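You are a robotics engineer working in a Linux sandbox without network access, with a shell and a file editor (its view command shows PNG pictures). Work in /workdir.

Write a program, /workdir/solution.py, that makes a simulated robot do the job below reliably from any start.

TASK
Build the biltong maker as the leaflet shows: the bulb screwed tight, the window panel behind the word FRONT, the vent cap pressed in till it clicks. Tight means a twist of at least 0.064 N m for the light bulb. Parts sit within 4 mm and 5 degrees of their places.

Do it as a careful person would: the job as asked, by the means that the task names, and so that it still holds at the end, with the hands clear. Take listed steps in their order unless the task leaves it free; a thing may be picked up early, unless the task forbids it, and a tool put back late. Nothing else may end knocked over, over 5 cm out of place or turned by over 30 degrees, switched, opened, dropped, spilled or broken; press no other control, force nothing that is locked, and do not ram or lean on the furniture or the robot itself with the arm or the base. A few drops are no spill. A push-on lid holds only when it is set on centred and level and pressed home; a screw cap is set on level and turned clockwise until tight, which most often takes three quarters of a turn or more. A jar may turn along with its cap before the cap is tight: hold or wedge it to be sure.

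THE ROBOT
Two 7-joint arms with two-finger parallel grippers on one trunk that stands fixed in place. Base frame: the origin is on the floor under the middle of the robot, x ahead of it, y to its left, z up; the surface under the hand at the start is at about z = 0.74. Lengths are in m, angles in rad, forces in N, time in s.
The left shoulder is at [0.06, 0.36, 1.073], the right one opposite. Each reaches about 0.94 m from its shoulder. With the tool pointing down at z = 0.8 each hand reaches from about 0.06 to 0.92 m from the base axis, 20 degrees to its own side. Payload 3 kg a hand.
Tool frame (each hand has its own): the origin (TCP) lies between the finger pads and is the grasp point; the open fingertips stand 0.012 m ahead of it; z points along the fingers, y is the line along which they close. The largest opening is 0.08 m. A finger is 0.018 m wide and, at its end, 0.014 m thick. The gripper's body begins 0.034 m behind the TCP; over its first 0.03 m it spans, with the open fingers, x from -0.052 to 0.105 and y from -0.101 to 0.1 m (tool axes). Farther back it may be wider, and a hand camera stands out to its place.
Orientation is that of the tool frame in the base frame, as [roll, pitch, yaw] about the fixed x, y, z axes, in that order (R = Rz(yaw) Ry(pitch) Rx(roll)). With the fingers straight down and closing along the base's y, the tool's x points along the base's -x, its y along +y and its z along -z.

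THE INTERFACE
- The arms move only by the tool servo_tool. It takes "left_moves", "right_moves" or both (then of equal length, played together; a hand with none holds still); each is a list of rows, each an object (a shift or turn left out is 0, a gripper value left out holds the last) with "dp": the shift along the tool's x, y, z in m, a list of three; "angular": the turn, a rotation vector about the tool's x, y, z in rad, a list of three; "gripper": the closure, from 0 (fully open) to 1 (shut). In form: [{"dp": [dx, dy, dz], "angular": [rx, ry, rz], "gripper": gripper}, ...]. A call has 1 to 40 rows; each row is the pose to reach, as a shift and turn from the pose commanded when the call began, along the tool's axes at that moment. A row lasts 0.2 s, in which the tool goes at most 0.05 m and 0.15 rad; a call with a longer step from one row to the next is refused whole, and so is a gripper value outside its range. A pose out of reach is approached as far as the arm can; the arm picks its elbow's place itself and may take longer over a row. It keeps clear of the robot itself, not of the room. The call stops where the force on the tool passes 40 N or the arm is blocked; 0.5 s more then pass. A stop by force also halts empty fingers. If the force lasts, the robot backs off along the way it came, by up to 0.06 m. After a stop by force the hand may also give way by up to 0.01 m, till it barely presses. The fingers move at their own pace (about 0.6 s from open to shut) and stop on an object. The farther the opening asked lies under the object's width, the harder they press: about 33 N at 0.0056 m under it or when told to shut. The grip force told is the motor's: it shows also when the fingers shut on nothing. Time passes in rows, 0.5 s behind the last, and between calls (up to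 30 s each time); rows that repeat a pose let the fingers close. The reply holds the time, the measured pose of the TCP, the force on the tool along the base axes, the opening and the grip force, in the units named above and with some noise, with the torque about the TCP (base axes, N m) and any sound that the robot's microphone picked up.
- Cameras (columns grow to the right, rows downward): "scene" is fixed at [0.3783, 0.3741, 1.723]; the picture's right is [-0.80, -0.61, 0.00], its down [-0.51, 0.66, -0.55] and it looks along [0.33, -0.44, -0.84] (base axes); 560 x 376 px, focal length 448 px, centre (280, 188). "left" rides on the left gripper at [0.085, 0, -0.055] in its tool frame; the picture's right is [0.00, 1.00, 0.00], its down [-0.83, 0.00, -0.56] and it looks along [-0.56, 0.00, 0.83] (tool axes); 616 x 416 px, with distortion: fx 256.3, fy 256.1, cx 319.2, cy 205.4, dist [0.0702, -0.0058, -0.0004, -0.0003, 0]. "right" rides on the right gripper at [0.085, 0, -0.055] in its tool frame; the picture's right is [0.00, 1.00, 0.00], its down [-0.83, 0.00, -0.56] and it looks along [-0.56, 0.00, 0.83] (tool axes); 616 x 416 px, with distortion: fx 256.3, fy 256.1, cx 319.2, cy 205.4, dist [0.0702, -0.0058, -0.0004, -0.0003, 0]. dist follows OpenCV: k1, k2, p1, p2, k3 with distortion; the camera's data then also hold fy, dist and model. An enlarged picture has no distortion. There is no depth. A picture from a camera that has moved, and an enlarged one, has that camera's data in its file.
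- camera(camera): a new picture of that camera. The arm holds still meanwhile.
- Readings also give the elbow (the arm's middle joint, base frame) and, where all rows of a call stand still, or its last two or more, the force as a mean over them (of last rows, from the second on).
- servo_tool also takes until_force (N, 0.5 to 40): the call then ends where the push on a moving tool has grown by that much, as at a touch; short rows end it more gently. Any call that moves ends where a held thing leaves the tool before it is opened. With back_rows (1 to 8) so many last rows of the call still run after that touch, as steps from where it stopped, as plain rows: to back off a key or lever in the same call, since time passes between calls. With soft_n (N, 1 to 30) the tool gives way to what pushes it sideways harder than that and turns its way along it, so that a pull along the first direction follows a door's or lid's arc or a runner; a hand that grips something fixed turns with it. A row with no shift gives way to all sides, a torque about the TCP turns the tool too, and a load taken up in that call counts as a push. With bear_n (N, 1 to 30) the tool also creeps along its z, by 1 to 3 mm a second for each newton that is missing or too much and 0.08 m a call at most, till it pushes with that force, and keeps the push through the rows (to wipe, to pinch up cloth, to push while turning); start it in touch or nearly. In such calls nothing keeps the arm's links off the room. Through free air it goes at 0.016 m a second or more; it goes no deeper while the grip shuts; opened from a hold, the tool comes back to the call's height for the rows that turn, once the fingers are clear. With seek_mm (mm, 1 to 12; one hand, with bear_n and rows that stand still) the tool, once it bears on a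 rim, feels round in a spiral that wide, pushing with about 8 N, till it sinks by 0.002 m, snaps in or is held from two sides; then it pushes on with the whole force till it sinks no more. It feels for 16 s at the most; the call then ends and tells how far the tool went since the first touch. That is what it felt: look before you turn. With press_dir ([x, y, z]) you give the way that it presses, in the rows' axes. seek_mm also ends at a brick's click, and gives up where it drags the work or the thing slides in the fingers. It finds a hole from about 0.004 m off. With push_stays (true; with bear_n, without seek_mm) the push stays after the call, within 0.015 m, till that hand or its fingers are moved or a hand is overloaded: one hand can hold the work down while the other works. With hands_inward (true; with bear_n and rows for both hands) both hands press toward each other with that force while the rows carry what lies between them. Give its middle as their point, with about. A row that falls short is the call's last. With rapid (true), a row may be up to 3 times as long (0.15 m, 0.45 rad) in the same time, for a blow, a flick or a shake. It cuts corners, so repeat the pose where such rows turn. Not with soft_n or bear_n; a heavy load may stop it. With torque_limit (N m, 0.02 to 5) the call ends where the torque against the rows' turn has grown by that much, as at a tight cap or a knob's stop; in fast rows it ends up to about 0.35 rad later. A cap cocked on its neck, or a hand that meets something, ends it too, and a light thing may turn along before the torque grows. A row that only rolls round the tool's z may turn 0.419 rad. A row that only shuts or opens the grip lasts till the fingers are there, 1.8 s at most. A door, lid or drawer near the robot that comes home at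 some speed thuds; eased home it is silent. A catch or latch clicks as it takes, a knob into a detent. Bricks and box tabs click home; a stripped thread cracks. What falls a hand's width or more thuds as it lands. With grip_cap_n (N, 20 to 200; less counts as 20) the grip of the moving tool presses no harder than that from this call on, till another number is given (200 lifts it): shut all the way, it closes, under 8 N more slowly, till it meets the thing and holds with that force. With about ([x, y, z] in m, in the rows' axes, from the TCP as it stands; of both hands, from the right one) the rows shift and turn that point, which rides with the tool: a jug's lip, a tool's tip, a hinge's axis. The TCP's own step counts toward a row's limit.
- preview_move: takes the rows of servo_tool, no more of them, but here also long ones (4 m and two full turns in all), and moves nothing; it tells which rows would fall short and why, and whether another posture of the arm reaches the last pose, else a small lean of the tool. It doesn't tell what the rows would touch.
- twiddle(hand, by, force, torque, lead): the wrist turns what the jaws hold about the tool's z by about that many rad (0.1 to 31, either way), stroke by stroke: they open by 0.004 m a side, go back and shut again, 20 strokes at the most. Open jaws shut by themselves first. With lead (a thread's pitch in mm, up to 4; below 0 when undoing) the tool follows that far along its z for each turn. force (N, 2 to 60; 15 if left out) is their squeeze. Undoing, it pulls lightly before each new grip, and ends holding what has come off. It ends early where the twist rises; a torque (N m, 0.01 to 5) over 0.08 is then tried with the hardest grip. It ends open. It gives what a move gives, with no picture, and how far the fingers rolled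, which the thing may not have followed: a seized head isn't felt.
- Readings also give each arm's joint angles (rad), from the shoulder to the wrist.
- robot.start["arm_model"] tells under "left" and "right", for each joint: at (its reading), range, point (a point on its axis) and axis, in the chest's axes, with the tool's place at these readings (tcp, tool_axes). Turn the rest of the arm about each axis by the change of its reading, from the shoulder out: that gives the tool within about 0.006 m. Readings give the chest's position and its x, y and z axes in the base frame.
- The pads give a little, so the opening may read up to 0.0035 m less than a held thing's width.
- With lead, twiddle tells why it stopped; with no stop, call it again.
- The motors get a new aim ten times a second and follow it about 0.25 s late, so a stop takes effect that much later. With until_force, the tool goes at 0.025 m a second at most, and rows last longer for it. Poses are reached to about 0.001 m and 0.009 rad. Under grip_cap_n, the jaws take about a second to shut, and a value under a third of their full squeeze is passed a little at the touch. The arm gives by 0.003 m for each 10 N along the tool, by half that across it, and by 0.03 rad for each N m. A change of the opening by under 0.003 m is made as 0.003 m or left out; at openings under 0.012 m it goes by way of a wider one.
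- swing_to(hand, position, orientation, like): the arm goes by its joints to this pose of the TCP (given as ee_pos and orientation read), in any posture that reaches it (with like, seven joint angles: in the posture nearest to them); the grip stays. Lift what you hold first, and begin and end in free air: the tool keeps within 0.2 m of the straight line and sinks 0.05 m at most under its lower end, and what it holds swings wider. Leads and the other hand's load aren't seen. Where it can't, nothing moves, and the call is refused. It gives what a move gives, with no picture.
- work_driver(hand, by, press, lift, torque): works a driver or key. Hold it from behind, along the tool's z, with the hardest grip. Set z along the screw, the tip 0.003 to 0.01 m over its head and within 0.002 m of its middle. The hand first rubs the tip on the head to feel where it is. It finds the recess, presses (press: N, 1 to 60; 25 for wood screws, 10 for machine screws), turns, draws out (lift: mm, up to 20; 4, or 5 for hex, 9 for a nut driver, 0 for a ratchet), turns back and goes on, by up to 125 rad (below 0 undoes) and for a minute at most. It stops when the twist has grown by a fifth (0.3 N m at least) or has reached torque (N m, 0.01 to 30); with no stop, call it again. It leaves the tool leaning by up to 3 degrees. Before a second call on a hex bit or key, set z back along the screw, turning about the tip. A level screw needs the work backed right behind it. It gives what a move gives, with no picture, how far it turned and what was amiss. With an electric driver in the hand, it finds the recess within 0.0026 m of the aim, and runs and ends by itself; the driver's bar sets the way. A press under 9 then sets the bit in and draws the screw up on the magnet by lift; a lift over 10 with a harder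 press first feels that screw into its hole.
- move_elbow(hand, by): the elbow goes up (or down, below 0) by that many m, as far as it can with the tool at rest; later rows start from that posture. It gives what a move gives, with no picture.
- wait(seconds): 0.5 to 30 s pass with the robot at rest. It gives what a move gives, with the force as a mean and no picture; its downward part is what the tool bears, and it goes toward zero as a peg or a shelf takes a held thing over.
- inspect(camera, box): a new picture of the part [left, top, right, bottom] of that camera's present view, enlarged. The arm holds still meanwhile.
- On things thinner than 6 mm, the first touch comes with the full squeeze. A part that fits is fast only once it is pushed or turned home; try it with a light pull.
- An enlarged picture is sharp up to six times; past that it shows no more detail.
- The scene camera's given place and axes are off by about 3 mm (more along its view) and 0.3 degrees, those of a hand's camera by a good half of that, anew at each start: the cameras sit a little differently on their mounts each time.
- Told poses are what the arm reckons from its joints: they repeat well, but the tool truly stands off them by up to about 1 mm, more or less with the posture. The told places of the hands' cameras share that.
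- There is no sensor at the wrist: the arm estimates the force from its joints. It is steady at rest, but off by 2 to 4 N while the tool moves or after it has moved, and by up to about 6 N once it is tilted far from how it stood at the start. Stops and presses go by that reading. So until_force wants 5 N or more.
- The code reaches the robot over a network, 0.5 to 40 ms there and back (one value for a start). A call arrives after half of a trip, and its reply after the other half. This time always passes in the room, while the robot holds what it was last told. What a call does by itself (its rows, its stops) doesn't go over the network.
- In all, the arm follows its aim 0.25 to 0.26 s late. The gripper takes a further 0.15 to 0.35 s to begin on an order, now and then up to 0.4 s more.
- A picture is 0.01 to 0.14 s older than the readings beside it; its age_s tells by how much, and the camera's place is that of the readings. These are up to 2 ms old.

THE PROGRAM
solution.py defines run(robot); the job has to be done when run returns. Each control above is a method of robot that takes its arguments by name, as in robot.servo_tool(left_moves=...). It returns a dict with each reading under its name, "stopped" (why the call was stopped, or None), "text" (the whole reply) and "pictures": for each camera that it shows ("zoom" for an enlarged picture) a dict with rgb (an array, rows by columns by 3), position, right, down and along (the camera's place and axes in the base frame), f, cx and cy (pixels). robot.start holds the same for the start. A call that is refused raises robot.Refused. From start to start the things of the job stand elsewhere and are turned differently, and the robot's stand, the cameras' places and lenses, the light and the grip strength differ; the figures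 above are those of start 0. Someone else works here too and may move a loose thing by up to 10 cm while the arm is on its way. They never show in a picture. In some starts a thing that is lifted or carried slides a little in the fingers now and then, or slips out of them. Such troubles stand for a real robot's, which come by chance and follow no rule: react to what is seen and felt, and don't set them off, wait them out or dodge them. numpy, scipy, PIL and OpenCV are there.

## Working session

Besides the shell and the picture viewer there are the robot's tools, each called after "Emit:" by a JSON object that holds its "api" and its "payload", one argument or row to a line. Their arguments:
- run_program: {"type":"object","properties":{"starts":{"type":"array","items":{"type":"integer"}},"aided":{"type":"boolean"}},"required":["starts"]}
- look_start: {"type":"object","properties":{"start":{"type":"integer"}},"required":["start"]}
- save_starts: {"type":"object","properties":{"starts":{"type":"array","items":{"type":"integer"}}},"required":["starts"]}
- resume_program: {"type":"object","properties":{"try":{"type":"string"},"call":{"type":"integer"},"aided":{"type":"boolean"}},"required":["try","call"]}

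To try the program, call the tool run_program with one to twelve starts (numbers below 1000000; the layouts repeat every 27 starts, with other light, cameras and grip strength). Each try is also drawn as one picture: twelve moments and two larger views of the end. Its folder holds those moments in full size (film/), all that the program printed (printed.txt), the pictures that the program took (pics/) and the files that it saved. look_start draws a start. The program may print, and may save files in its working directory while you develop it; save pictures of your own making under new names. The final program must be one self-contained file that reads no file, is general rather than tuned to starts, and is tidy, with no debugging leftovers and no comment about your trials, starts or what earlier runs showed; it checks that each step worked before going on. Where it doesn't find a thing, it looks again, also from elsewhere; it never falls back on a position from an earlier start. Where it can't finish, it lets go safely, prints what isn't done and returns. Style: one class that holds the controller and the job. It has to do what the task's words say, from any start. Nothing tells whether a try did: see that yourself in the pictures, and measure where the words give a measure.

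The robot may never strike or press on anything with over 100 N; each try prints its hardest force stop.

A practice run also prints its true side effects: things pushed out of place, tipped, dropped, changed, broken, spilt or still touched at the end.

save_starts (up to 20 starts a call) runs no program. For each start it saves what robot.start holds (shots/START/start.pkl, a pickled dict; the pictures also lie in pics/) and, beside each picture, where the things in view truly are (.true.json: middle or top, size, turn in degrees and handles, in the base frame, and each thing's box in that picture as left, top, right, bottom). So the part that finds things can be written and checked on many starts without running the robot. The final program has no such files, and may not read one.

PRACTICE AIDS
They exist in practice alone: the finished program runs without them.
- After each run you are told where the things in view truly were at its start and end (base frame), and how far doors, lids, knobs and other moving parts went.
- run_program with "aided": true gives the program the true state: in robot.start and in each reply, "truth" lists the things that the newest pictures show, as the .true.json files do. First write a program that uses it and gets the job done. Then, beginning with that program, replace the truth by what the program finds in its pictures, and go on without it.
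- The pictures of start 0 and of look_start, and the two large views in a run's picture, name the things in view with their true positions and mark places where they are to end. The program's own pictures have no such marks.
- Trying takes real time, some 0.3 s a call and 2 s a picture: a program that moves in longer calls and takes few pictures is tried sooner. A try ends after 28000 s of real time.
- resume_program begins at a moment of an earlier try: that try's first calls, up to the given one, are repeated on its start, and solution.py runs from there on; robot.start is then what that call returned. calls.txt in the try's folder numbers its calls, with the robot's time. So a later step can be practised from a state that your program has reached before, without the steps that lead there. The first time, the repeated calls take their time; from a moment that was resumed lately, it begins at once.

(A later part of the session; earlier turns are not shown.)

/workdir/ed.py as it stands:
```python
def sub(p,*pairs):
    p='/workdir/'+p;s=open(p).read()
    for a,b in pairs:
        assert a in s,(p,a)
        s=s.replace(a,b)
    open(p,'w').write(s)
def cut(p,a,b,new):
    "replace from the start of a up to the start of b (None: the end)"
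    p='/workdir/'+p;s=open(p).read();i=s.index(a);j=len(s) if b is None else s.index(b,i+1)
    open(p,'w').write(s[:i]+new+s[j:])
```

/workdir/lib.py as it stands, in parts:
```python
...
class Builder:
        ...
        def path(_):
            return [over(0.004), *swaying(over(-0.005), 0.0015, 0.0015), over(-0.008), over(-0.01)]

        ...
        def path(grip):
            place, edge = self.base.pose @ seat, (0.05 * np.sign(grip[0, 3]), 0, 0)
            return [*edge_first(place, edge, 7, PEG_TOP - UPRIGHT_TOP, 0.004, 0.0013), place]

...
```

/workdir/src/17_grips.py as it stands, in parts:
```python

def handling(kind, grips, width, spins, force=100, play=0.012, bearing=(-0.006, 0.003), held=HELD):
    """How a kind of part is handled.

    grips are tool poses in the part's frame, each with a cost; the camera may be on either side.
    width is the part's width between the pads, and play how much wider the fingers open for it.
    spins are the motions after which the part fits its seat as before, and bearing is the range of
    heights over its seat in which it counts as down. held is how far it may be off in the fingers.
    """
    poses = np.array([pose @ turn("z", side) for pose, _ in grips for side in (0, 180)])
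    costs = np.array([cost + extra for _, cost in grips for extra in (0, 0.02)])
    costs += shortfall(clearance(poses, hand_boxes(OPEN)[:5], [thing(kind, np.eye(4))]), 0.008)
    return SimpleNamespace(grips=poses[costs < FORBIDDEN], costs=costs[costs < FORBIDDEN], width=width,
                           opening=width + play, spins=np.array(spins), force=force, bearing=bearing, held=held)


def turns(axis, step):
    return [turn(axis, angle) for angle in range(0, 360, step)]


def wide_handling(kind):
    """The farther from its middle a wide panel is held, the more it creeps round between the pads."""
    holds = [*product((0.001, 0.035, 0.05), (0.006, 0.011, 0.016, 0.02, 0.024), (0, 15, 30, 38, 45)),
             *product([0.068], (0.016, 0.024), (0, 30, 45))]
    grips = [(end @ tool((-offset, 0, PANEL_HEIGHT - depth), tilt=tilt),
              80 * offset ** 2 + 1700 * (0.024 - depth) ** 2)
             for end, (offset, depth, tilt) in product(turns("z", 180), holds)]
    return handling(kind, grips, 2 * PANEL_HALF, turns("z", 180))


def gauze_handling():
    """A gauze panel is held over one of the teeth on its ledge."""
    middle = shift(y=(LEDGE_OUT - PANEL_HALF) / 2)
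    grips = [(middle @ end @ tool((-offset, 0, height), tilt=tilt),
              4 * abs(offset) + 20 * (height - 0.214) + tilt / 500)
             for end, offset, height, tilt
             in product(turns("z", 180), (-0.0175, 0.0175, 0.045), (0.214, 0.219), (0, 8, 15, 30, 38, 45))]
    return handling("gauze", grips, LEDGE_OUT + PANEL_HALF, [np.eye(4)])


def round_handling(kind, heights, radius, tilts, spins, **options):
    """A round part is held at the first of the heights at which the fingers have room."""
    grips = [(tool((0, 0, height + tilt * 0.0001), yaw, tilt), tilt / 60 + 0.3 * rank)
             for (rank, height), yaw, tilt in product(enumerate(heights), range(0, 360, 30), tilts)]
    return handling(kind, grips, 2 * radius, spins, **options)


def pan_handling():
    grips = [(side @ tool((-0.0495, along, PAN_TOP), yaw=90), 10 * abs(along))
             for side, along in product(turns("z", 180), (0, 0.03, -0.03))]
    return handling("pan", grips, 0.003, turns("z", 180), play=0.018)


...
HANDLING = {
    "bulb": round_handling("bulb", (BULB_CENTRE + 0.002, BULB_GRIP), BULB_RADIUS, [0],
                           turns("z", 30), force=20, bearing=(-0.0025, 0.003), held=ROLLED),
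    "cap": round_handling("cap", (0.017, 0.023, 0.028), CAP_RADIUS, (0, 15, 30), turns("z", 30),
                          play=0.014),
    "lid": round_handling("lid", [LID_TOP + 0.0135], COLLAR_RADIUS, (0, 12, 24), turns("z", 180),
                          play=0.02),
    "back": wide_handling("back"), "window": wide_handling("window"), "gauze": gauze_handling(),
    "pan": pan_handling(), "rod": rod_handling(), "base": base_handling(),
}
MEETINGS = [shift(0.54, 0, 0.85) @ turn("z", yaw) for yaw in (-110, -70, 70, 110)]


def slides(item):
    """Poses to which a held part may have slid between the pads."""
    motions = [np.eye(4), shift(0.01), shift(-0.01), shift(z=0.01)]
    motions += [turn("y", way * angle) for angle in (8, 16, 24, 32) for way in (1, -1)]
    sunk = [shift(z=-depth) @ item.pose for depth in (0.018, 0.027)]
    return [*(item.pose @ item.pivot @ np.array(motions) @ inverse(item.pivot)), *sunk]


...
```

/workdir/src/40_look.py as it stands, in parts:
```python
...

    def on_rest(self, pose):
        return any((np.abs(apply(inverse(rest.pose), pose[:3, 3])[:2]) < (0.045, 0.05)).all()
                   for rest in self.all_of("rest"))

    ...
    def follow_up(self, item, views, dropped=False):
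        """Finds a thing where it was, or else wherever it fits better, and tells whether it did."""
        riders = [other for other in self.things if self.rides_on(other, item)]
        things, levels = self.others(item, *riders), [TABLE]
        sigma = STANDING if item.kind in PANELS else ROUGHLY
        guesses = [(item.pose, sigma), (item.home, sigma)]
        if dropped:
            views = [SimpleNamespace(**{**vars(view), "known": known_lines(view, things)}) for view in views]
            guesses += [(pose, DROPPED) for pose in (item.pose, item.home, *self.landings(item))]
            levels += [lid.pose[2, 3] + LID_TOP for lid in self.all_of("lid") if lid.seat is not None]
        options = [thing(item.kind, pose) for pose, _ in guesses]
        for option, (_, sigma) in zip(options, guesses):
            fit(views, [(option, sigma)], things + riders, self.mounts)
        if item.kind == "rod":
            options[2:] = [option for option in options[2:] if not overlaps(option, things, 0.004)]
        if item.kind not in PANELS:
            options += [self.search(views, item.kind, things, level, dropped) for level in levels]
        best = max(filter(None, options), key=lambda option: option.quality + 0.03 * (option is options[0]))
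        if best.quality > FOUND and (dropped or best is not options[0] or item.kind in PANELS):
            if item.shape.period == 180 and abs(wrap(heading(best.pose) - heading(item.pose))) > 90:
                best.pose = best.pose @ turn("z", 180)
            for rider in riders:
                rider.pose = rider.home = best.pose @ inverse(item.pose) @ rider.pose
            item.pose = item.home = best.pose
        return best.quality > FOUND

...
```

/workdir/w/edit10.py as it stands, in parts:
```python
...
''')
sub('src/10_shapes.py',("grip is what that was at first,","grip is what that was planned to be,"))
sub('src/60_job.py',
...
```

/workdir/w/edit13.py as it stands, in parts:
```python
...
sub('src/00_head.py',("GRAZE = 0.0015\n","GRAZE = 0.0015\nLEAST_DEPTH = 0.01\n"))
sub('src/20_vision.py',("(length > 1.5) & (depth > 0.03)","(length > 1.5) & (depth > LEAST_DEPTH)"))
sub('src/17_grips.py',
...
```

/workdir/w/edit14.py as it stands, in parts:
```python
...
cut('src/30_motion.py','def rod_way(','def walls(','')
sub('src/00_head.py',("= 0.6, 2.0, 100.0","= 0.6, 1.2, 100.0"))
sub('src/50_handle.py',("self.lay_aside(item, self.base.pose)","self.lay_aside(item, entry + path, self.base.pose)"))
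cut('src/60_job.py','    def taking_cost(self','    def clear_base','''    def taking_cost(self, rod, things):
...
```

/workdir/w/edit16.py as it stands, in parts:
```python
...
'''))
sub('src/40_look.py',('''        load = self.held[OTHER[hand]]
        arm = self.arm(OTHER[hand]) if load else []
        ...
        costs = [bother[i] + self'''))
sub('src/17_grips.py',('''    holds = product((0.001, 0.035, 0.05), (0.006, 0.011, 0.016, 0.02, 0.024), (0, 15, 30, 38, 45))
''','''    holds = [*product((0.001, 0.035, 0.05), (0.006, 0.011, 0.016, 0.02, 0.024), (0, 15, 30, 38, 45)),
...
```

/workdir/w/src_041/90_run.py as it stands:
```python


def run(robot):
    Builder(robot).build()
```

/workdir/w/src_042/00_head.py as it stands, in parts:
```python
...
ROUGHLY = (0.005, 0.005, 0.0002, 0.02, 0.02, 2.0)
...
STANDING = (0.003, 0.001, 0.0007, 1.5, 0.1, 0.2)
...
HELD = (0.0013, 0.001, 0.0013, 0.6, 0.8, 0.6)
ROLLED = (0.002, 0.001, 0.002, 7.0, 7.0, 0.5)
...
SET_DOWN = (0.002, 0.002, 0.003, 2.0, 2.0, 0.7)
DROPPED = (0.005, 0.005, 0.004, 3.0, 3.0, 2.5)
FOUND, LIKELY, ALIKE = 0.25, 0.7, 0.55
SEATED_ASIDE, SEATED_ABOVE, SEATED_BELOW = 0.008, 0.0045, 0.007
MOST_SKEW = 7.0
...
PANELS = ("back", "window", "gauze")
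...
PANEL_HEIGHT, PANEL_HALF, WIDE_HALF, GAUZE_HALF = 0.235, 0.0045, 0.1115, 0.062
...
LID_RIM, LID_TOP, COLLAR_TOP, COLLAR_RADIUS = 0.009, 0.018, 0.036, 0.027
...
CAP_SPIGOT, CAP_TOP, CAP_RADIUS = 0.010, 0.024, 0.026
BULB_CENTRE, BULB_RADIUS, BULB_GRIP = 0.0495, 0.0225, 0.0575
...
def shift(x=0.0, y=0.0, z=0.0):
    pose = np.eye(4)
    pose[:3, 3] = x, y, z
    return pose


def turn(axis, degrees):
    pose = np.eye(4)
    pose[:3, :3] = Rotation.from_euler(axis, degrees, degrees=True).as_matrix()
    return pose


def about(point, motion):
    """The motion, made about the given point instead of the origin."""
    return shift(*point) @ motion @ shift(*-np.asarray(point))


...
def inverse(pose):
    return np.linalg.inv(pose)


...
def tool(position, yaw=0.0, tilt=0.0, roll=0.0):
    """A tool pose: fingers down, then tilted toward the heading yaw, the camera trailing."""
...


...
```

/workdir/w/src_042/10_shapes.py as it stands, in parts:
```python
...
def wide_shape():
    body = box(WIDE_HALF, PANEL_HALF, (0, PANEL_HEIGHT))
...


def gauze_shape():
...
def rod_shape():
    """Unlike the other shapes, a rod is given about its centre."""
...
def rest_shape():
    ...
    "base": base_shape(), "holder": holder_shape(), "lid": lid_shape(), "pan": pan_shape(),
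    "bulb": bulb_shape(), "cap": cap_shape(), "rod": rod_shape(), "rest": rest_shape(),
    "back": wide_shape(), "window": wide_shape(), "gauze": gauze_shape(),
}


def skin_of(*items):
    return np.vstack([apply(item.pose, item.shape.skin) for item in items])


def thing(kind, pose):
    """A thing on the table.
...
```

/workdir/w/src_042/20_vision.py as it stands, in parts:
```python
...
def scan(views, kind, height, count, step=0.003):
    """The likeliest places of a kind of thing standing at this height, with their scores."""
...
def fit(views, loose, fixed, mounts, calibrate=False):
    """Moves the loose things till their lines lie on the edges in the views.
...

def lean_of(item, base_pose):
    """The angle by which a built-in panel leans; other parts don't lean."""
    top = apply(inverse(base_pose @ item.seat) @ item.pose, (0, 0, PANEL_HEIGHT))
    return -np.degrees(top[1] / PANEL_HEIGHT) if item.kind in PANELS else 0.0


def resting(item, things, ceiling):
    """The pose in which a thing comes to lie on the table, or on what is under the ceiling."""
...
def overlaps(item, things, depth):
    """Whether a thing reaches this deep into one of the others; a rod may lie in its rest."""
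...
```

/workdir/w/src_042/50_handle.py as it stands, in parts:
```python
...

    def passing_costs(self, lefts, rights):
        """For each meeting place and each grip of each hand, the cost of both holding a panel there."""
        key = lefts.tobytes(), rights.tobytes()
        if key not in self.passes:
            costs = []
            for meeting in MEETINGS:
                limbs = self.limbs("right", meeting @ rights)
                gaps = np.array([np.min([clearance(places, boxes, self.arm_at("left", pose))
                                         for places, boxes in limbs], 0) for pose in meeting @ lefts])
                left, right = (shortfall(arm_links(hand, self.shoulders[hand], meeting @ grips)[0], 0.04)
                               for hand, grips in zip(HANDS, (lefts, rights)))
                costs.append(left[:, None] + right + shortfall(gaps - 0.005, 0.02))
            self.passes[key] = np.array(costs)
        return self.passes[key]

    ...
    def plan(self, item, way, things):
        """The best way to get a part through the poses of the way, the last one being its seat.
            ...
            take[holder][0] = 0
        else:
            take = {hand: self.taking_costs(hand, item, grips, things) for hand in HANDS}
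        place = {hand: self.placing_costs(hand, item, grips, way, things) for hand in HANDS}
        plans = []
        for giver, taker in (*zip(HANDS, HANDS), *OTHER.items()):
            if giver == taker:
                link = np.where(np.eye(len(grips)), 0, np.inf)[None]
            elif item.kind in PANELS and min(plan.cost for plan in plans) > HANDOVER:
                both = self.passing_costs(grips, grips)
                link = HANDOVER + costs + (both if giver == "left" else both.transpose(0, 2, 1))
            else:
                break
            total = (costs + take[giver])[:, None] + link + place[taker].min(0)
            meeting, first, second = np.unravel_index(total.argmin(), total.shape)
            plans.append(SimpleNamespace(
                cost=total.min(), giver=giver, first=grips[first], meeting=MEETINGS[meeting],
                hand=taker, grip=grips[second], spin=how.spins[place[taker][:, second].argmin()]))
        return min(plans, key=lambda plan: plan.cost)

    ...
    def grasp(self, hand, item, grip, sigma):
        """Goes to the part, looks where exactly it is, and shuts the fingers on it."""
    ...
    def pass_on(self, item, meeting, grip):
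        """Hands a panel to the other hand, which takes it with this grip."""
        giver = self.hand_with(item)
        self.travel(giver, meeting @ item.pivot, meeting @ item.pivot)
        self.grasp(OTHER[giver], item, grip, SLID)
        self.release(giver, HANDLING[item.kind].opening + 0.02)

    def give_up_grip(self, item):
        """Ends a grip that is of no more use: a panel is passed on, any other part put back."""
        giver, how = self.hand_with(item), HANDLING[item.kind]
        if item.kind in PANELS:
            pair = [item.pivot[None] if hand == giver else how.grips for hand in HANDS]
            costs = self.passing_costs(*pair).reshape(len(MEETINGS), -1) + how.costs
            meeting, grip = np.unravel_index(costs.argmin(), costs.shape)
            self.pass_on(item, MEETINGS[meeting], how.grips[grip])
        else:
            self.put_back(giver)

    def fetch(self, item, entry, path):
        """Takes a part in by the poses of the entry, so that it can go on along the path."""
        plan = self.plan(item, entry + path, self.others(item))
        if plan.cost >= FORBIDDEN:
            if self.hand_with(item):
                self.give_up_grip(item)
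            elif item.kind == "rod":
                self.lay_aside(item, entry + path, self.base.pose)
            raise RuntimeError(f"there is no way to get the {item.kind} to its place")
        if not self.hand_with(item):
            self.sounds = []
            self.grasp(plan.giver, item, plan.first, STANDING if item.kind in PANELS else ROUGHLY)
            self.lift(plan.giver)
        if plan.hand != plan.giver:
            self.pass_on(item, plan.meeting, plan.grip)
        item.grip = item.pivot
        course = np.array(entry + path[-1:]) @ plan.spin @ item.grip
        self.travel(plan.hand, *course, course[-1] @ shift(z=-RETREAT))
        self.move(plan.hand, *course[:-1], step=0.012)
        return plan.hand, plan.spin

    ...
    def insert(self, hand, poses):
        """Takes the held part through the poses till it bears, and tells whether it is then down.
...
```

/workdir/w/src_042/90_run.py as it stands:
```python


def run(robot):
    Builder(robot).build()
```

View /workdir/w/toppled.png

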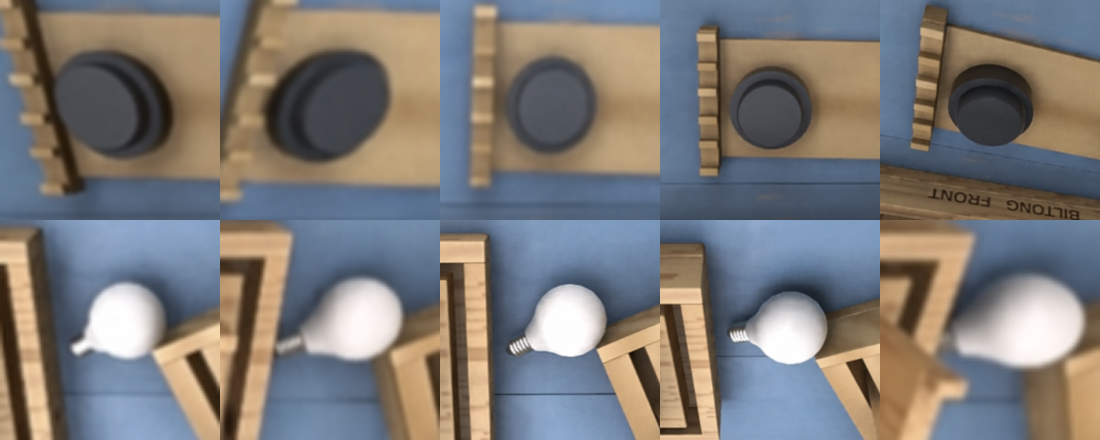

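```bash
cd /workdir; cp -r src w/src_043; cat > w/edit17.py <<'E'
import sys; sys.path.insert(0,'/workdir')
from ed import *
sub('src/00_head.py',('''DROPPED = (0.005, 0.005, 0.004, 3.0, 3.0, 2.5)
''','''DROPPED = (0.005, 0.005, 0.004, 3.0, 3.0, 2.5)
TOPPLED = (0.005, 0.005, 0.001, 1.0, 1.0, 12.0)
'''))
sub('src/10_shapes.py',('''def skin_of(''','''# How round parts topple: the height of their middle upright and toppled, and their turns about it.
FALLS = {"bulb": (BULB_CENTRE, BULB_RADIUS, [turn("yz", (70, yaw)) for yaw in range(0, 360, 30)]),
         "cap": (CAP_TOP / 2, CAP_TOP / 2, [turn("x", 180)])}


def skin_of('''),('''rod_shape(), "rest": rest_shape(),
    "back": wide_shape(), "window": wide_shape(), "gauze": gauze_shape(),
}

''','''rod_shape(), "rest": rest_shape(),
    "back": wide_shape(), "window": wide_shape(), "gauze": gauze_shape(),
}
'''))
sub('src/40_look.py',('''    def on_rest(self''','''    def search_toppled(self, views, kind, things, level):
        """The ways in which the views may show a round part toppled over, at about this level."""
        middle, rise, falls = FALLS[kind]
        found = []
        for score, pose in scan(views, kind, level + rise - middle, 2):
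            centre = resting(thing(kind, pose), things, level + 0.04)[:3, 3] + (0, 0, rise)
            for fall in falls if score > LIKELY else []:
                item = thing(kind, shift(*centre) @ fall @ shift(z=-middle))
                item.pivot = inverse(item.pose) @ shift(*centre)
                fit(views, [(item, TOPPLED)], things, self.mounts)
                found.append(item)
        return [item for item in found if not overlaps(item, things, 0.004)]

    def on_rest(self'''),('''        best = max(filter(None, options)''','''        for level in levels if dropped and item.kind in FALLS else []:
            options += self.search_toppled(views, item.kind, things, level)
        best = max(filter(None, options)'''))
sub('src/17_grips.py',('''def handling(kind, grips, width, spins, force=100, play=0.012, bearing=(-0.006, 0.003), held=HELD):
''','''def handling(kind, grips, width, spins, force=100, play=0.012, bearing=(-0.006, 0.003), held=HELD,
             meetings=()):
'''),('''held is how far it may be off in the fingers.
''','''held is how far it may be off in the fingers,
    and meetings are the poses in which it can be passed from hand to hand.
'''),('force=force, bearing=bearing, held=held)','force=force,\n                           bearing=bearing, held=held, meetings=meetings)'),
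('''def wide_handling(''','''PANEL_MEETINGS = [shift(0.54, 0, 0.85) @ turn("z", yaw) for yaw in (-110, -70, 70, 110)]
CAP_MEETINGS = [shift(0.52, 0, 1.12) @ turn("zx", (15, roll)) for roll in (90, -90)]


def wide_handling('''),
('2 * PANEL_HALF, turns("z", 180))','2 * PANEL_HALF, turns("z", 180), meetings=PANEL_MEETINGS)'),
('LEDGE_OUT + PANEL_HALF, [np.eye(4)])','LEDGE_OUT + PANEL_HALF, [np.eye(4)], meetings=PANEL_MEETINGS)'),
('''MEETINGS = [shift(0.54, 0, 0.85) @ turn("z", yaw) for yaw in (-110, -70, 70, 110)]


def slides''','''

def slides'''))
cut('src/17_grips.py','def round_handling','def pan_handling','''def round_grips(heights, tilts):
    """A round part is held at the first of the heights at which the fingers have room."""
    return [(tool((0, 0, height + tilt * 0.0001), yaw, tilt), tilt / 60 + 0.3 * rank)
            for (rank, height), yaw, tilt in product(enumerate(heights), range(0, 360, 30), tilts)]


def bulb_handling():
    """Slanting grips serve for a bulb that lies on its side."""
    slanting = [(pose, cost + 2) for pose, cost in round_grips([BULB_CENTRE], (25, 33, 40))]
    grips = round_grips((BULB_CENTRE + 0.002, BULB_GRIP), [0]) + slanting
    return handling("bulb", grips, 2 * BULB_RADIUS, turns("z", 30), force=20,
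                    bearing=(-0.0025, 0.003), held=ROLLED)


def cap_handling():
    """A cap that lies upside down is taken from its underside, and passed to the other hand."""
    flip = about((0, 0, CAP_TOP / 2), turn("x", 180))
    grips = round_grips((0.017, 0.023, 0.028), (0, 15, 30))
    grips += [(flip @ pose, cost) for pose, cost in round_grips([0.017], (0, 15))]
    return handling("cap", grips, 2 * CAP_RADIUS, turns("z", 30), play=0.014, meetings=CAP_MEETINGS)


def lid_handling():
    grips = round_grips([LID_TOP + 0.0135], (0, 12, 24))
    return handling("lid", grips, 2 * COLLAR_RADIUS, turns("z", 180), play=0.02)


''')
cut('src/17_grips.py','    "bulb": round_handling','    "back": wide_handling','''    "bulb": bulb_handling(), "cap": cap_handling(), "lid": lid_handling(),
''')
sub('src/50_handle.py',('''    def passing_costs(self, lefts, rights):
        """For each meeting place and each grip of each hand, the cost of both holding a panel there."""
''','''    def passing_costs(self, meetings, lefts, rights):
        """For each meeting and each grip of each hand, the cost of both holding a part there."""
'''),('for meeting in MEETINGS:','for meeting in meetings:'),
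('elif item.kind in PANELS and min(','elif how.meetings and min('),('self.passing_costs(grips, grips)','self.passing_costs(how.meetings, grips, grips)'),
('first=grips[first], meeting=MEETINGS[meeting],','first=grips[first], meeting=meeting,'),
('self.pass_on(item, plan.meeting, plan.grip)','self.pass_on(item, HANDLING[item.kind].meetings[plan.meeting], plan.grip)'),
('"""Hands a panel to','"""Hands a part to'),
('self.passing_costs(*pair).reshape(len(MEETINGS), -1) + how.costs','self.passing_costs(how.meetings, *pair).reshape(-1, len(how.grips)) + how.costs'),
('MEETINGS[meeting], how.grips[grip]','how.meetings[meeting], how.grips[grip]'),
('''            self.grasp(plan.giver, item, plan.first, STANDING if item.kind in PANELS else ROUGHLY)
''','''            self.grasp(plan.giver, item, plan.first, leeway(item))
'''))
sub('src/40_look.py',('        sigma = STANDING if item.kind in PANELS else ROUGHLY\n        guesses = [(item.pose, sigma), (item.home, sigma)]','        guesses = [(item.pose, leeway(item)), (item.home, leeway(item))]'))
sub('src/20_vision.py',('def lean_of(','''def leeway(item):
    """How far a loose thing may be off from where it was seen."""
    if item.kind in PANELS:
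        return STANDING
    return ROUGHLY if abs(item.pose[2, 2]) > 0.8 else DROPPED


def lean_of('''))
E
python3 w/edit17.py && ./build.sh e10.py && cd w && export OMP_NUM_THREADS=1 && V=1 python3 b2.py 043_start124:1 037_start93:3 037_start88:10 037_start89:5 037_start92:6 2>&1 | sed 's/  */ /g; s/\[ /[/g; s/ypr//' | cut -c1-150
```

```text
 [0.567 -0.046 0.74 ] -> cap [0.5699 -0.0471 0.7399]  [-0. -0. 0.] q 0.40 like 0.98
 [0.567 -0.046 0.743] -> cap [0.5718 -0.0463 0.7359]  [-0. -3.18 0.19] q 0.57 like 0.98
 [0.579 -0.049 0.74 ] -> cap [0.57 -0.0471 0.7399]  [-0. -0. 0.] q 0.40 like 0.98
 [0.579 -0.049 0.743] -> cap [0.572 -0.0463 0.7359]  [-0. -3.52 0.14] q 0.57 like 0.98
 [0.567 -0.046 0.767] -> cap [0.571 -0.0463 0.7674]  [0. 0.16 179.94] q 0.69 like 0.95
 [0.579 -0.049 0.767] -> cap [0.5711 -0.0464 0.7674]  [0. 0.16 179.93] q 0.69 like 0.95
043_start124 1 True cap [0.5711 -0.0464 0.7674]  [0. 0.16 179.93] q 0.52 | true ([0.572, -0.047, 0.756], 28.0, 180) err 1.3 cpu 3
 [0.667 0.155 0.746] -> bulb [0.6651 0.1513 0.7447]  [5.6 70.02 -0.04] q 0.37 like 0.77
 [0.674 0.132 0.746] -> bulb [0.6768 0.1247 0.7447]  [41.86 69.99 -0.09] q 0.39 like 0.75
 [0.691 0.115 0.746] -> bulb [0.6976 0.1115 0.7446]  [72.31 69.98 -0.1 ] q 0.41 like 0.74
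 [0.714 0.108 0.746] -> bulb [0.7246 0.1113 0.7445]  [105.84 70.04 -0.1 ] q 0.49 like 0.75
 [0.737 0.115 0.746] -> bulb [0.737 0.1173 0.7442]  [122.88 69.77 -0.04] q 0.59 like 0.76
 [0.754 0.132 0.746] -> bulb [0.7462 0.1248 0.7445]  [137.92 69.96 0.1 ] q 0.47 like 0.76
 [0.761 0.155 0.746] -> bulb [0.7561 0.142 0.7444]  [162.52 69.85 0.2 ] q 0.46 like 0.75
 [0.754 0.178 0.746] -> bulb [0.7498 0.1831 0.7445]  [-144.7 69.95 -0.05] q 0.53 like 0.75
 [0.737 0.195 0.746] -> bulb [0.7385 0.1944 0.7445]  [-124.91 69.99 0.04] q 0.52 like 0.74
 [0.714 0.202 0.746] -> bulb [0.7132 0.2027 0.7444]  [-91.78 69.85 0.02] q 0.41 like 0.75
 [0.691 0.195 0.746] -> bulb [0.6938 0.1992 0.7444]  [-67.25 69.9 0.07] q 0.35 like 0.76
 [0.674 0.178 0.746] -> bulb [0.6744 0.1841 0.7445]  [-36.79 70. 0.05] q 0.32 like 0.75
 [0.658 0.164 0.746] -> bulb [0.665 0.1625 0.7448]  [-7.75 70.05 0.05] q 0.32 like 0.76
 [0.665 0.141 0.746] -> bulb [0.6741 0.1279 0.7447]  [36.8 69.96 -0.06] q 0.38 like 0.75
 [0.682 0.124 0.746] -> bulb [0.6787 0.1229 0.7446]  [45.54 69.95 0.13] q 0.38 like 0.75
 [0.705 0.117 0.746] -> bulb [0.7129 0.1093 0.7448]  [91.72 70.09 -0.01] q 0.40 like 0.75
 [0.728 0.124 0.746] -> bulb [0.737 0.1174 0.7443]  [122.97 69.8 -0.04] q 0.56 like 0.76
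 [0.745 0.141 0.746] -> bulb [0.7528 0.1342 0.7446]  [151.72 69.98 -0.01] q 0.43 like 0.76
 [0.752 0.164 0.746] -> bulb [0.7582 0.1593 0.7446]  [-176.2 69.98 -0.03] q 0.44 like 0.77
 [0.745 0.187 0.746] -> bulb [0.7497 0.1832 0.7446]  [-144.73 69.96 -0.04] q 0.52 like 0.75
 [0.728 0.204 0.746] -> bulb [0.7393 0.1939 0.7447]  [-126.16 69.99 0.05] q 0.51 like 0.74
037_start93 3 True bulb [0.737 0.1173 0.7442]  [122.88 69.77 -0.04] q 0.20 | true ([0.719, 0.144, 0.757], -130.0, 70) err 2.4 cpu 5
 [0.771 -0.072 1.013] -> cap [0.7681 -0.0727 1.0132]  [-0.02 -0.52 -0.25] q 0.25 like 0.90
 [0.771 -0.072 1.012] -> cap [0.7685 -0.0717 1.0115]  [0. -0.34 -0.35] q 0.27 like 0.89
 [0.771 -0.072 1.013] -> cap [0.7741 -0.0718 1.0042]  [0. 0.51 2.18] q 0.42 like 0.86
 [0.771 -0.072 1.012] -> cap [0.7727 -0.0731 1.0033]  [-0.13 3.29 -3.8 ] q 0.44 like 0.88
 [0.771 -0.072 1.013] -> cap [0.773 -0.0723 1.0047]  [-0.01 -16.49 -0.5 ] q 0.31 like 0.90
 [0.777 -0.072 1.016] -> cap [0.7735 -0.0723 1.0051]  [-0.3 0.87 -0.07] q 0.35 like 0.87
 [0.783 -0.073 1.014] -> cap [0.7732 -0.072 1.0056]  [0.01 0.85 2. ] q 0.35 like 0.86
 [0.765 -0.07 1.013] -> cap [0.7685 -0.0718 1.009 ]  [0. -14.45 0.25] q 0.35 like 0.90
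 [0.768 -0.082 1.012] -> cap [0.7676 -0.0809 1.0103]  [0.47 -14.48 17.5 ] q 0.21 like 0.66
 [0.783 -0.073 1.038] -> cap [0.774 -0.0718 1.0366]  [-0. -0.13 179.58] q 0.34 like 0.78
 [0.765 -0.07 1.037] -> cap [0.7647 -0.0717 1.0367]  [0.01 0.06 179.9 ] q 0.37 like 0.76
037_start88 10 True cap [0.7727 -0.0731 1.0033]  [-0.13 3.29 -3.8 ] q 0.63 | true ([0.775, -0.072, 1.016], -95.0, 0) err 1.8 cpu 2
 [0.693 -0.02 1.01 ] -> cap [0.688 -0.0206 1.0104]  [-0.44 0.31 -0.02] q 0.16 like 0.94
 [0.693 -0.02 1.01 ] -> cap [0.692 -0.0203 1.0047]  [-0.44 0.89 -0.19] q 0.33 like 0.93
 [0.693 -0.02 0.996] -> cap [0.6927 -0.0202 1.0036]  [-0.43 0.66 0.37] q 0.35 like 0.93
 [0.693 -0.02 1.006] -> cap [0.6922 -0.0203 1.0043]  [-0.47 0.79 0.09] q 0.33 like 0.93
 [0.693 -0.02 1.016] -> cap [0.6916 -0.0204 1.0051]  [-0.48 0.96 -0.48] q 0.33 like 0.93
 [0.71 -0.02 1.016] -> cap [0.7049 -0.024 1.0089]  [-0.47 -0.6 -0.52] q 0.13 like 0.67
 [0.676 -0.02 1.016] -> cap [0.6818 -0.0199 1.0149]  [-0.53 2.17 -3.1 ] q 0.19 like 0.85
 [0.699 -0.019 1.014] -> cap [0.6919 -0.0204 1.0048]  [-0. 0.85 -0.37] q 0.33 like 0.93
 [0.684 -0.022 1.014] -> cap [0.6913 -0.0205 1.0054]  [-0.01 1.09 -0.74] q 0.33 like 0.93
 [0.699 -0.019 1.038] -> cap [0.6929 -0.0205 1.0377]  [0. 1.24 179.99] q 0.23 like 0.87
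037_start89 5 True cap [0.6927 -0.0202 1.0036]  [-0.43 0.66 0.37] q 0.50 | true ([0.692, -0.02, 1.016], -87.0, 0) err 1.0 cpu 2
 [0.774 0.034 1.013] -> cap [0.7661 0.0337 1.0128]  [0.47 0.23 -0.1 ] q 0.18 like 0.85
 [0.774 0.034 1.013] -> cap [0.7735 0.0335 1.0046]  [0.47 0.61 0.95] q 0.35 like 0.88
 [0.774 0.034 1.014] -> cap [0.7734 0.0335 1.0046]  [0.47 0.61 1.04] q 0.35 like 0.88
 [0.775 0.034 1.006] -> cap [0.7738 0.0334 1.0041]  [0.88 0.51 0.97] q 0.36 like 0.88
 [0.775 0.034 1.016] -> cap [0.7733 0.0335 1.0048]  [0.88 0.61 0.97] q 0.35 like 0.88
 [0.758 0.034 1.016] -> cap [0.7634 0.0331 1.015 ]  [0.83 3.52 -1.56] q 0.26 like 0.83
 [0.783 0.032 1.014] -> cap [0.7736 0.0333 1.0044]  [0.01 0.49 1.21] q 0.31 like 0.86
 [0.771 0.029 1.014] -> cap [0.7728 0.0333 1.0051]  [0. 0.78 0.44] q 0.33 like 0.89
 [0.783 0.032 1.038] -> cap [0.7732 0.033 1.0378]  [0.02 0.28 -179.68] q 0.23 like 0.84
 [0.771 0.029 1.038] -> cap [0.7744 0.0315 1.0377]  [0. 0.3 179.86] q 0.23 like 0.80
037_start92 6 True cap [0.7738 0.0334 1.0041]  [0.88 0.51 0.97] q 0.45 | true ([0.776, 0.034, 1.016], -117.0, 0) err 2.2 cpu 2
```

```bash
cd /workdir && ls && ls w src runs | tail -120 && wc -l src/*.py && cat build.sh && cat w/all.sh
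```

```text
__pycache__
all.txt
build.sh
dbg.py
devlib.py
e1.py
e10.py
e11.py
e12.py
e13.py
e14.py
e15.py
e16.py
e17.py
e18.py
e2.py
e3.py
e4.py
e5.py
e6.py
e7.py
e8.py
e9.py
ed.py
geo.py
lf.sh
lg.sh
lib.py
mk.sh
off.py
pics
runs
sheet.py
shots
solution.py
src
start0
viz.py
w
042_start117
043_start108
043_start110
043_start118
043_start119
043_start120
043_start121
043_start122
043_start123
043_start124
043_start125
043_start126
043_start127

src:
00_head.py
10_shapes.py
15_arm.py
17_grips.py
20_vision.py
30_motion.py
40_look.py
50_handle.py
60_job.py
70_steps.py
90_run.py

w:
a.png
a1.py
a2.py
a3.py
a4.py
a5.py
a6.py
a7.py
a8.py
a8.txt
a9.py
all.sh
all.txt
all_err.txt
all_out.txt
all_prev.txt
b.png
b1.py
b2.py
b3.py
c1.py
c2.py
c3.py
col.py
d1.py
d1.txt
d2.py
d2.txt
d3.py
d4.py
d5.py
data.py
dry.py
edit1.py
edit10.py
edit11.py
edit12.py
edit13.py
edit14.py
edit15.py
edit16.py
edit17.py
edit2.py
edit3.py
edit4.py
edit5.py
edit6.py
edit7.py
edit8.py
edit9.py
ik.py
lay.py
lay2.py
links.py
mounts.pkl
ov27_0.png
ov27_1.png
ov27_2.png
ov27_3.png
ov33_0.png
ov33_1.png
ov33_2.png
ov33_3.png
ov34_0.png
ov34_1.png
ov34_2.png
ov34_3.png
pv.py
refit.py
s1.txt
s2.txt
sim.py
src_030
src_031
src_032
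src_032pre
src_034
src_036
src_038
src_041
src_042
src_043
t.py
t1.py
t2.py
t3.py
t4.py
t5.py
t6.py
t7.py
toppled.png
v.png
   175 src/00_head.py
   202 src/10_shapes.py
   219 src/15_arm.py
   132 src/17_grips.py
   370 src/20_vision.py
   240 src/30_motion.py
   304 src/40_look.py
   273 src/50_handle.py
   236 src/60_job.py
    63 src/70_steps.py
     4 src/90_run.py
  2218 total
#!/bin/bash
# ./build.sh [experiment.py]  -> solution.py ; also lib.py (without run) for offline tests
cd /workdir
cat $(ls src/[0-8]*.py) > lib.py
if [ -n "$1" ]; then cat lib.py dbg.py "$1" > solution.py; else cat lib.py src/90_run.py > solution.py; fi
python3 -m py_compile solution.py
#!/bin/bash
cd /workdir/w
export OMP_NUM_THREADS=1 OPENBLAS_NUM_THREADS=1
echo ${@:-$(seq 0 26)} | tr ' ' '\n' | xargs -P2 -n1 python3 ${SIM:-sim.py} > all.txt 2>all_err.txt
sort -n all.txt | cut -c1-${W:-220}; grep Error all_err.txt | sort | uniq -c | head -5
```

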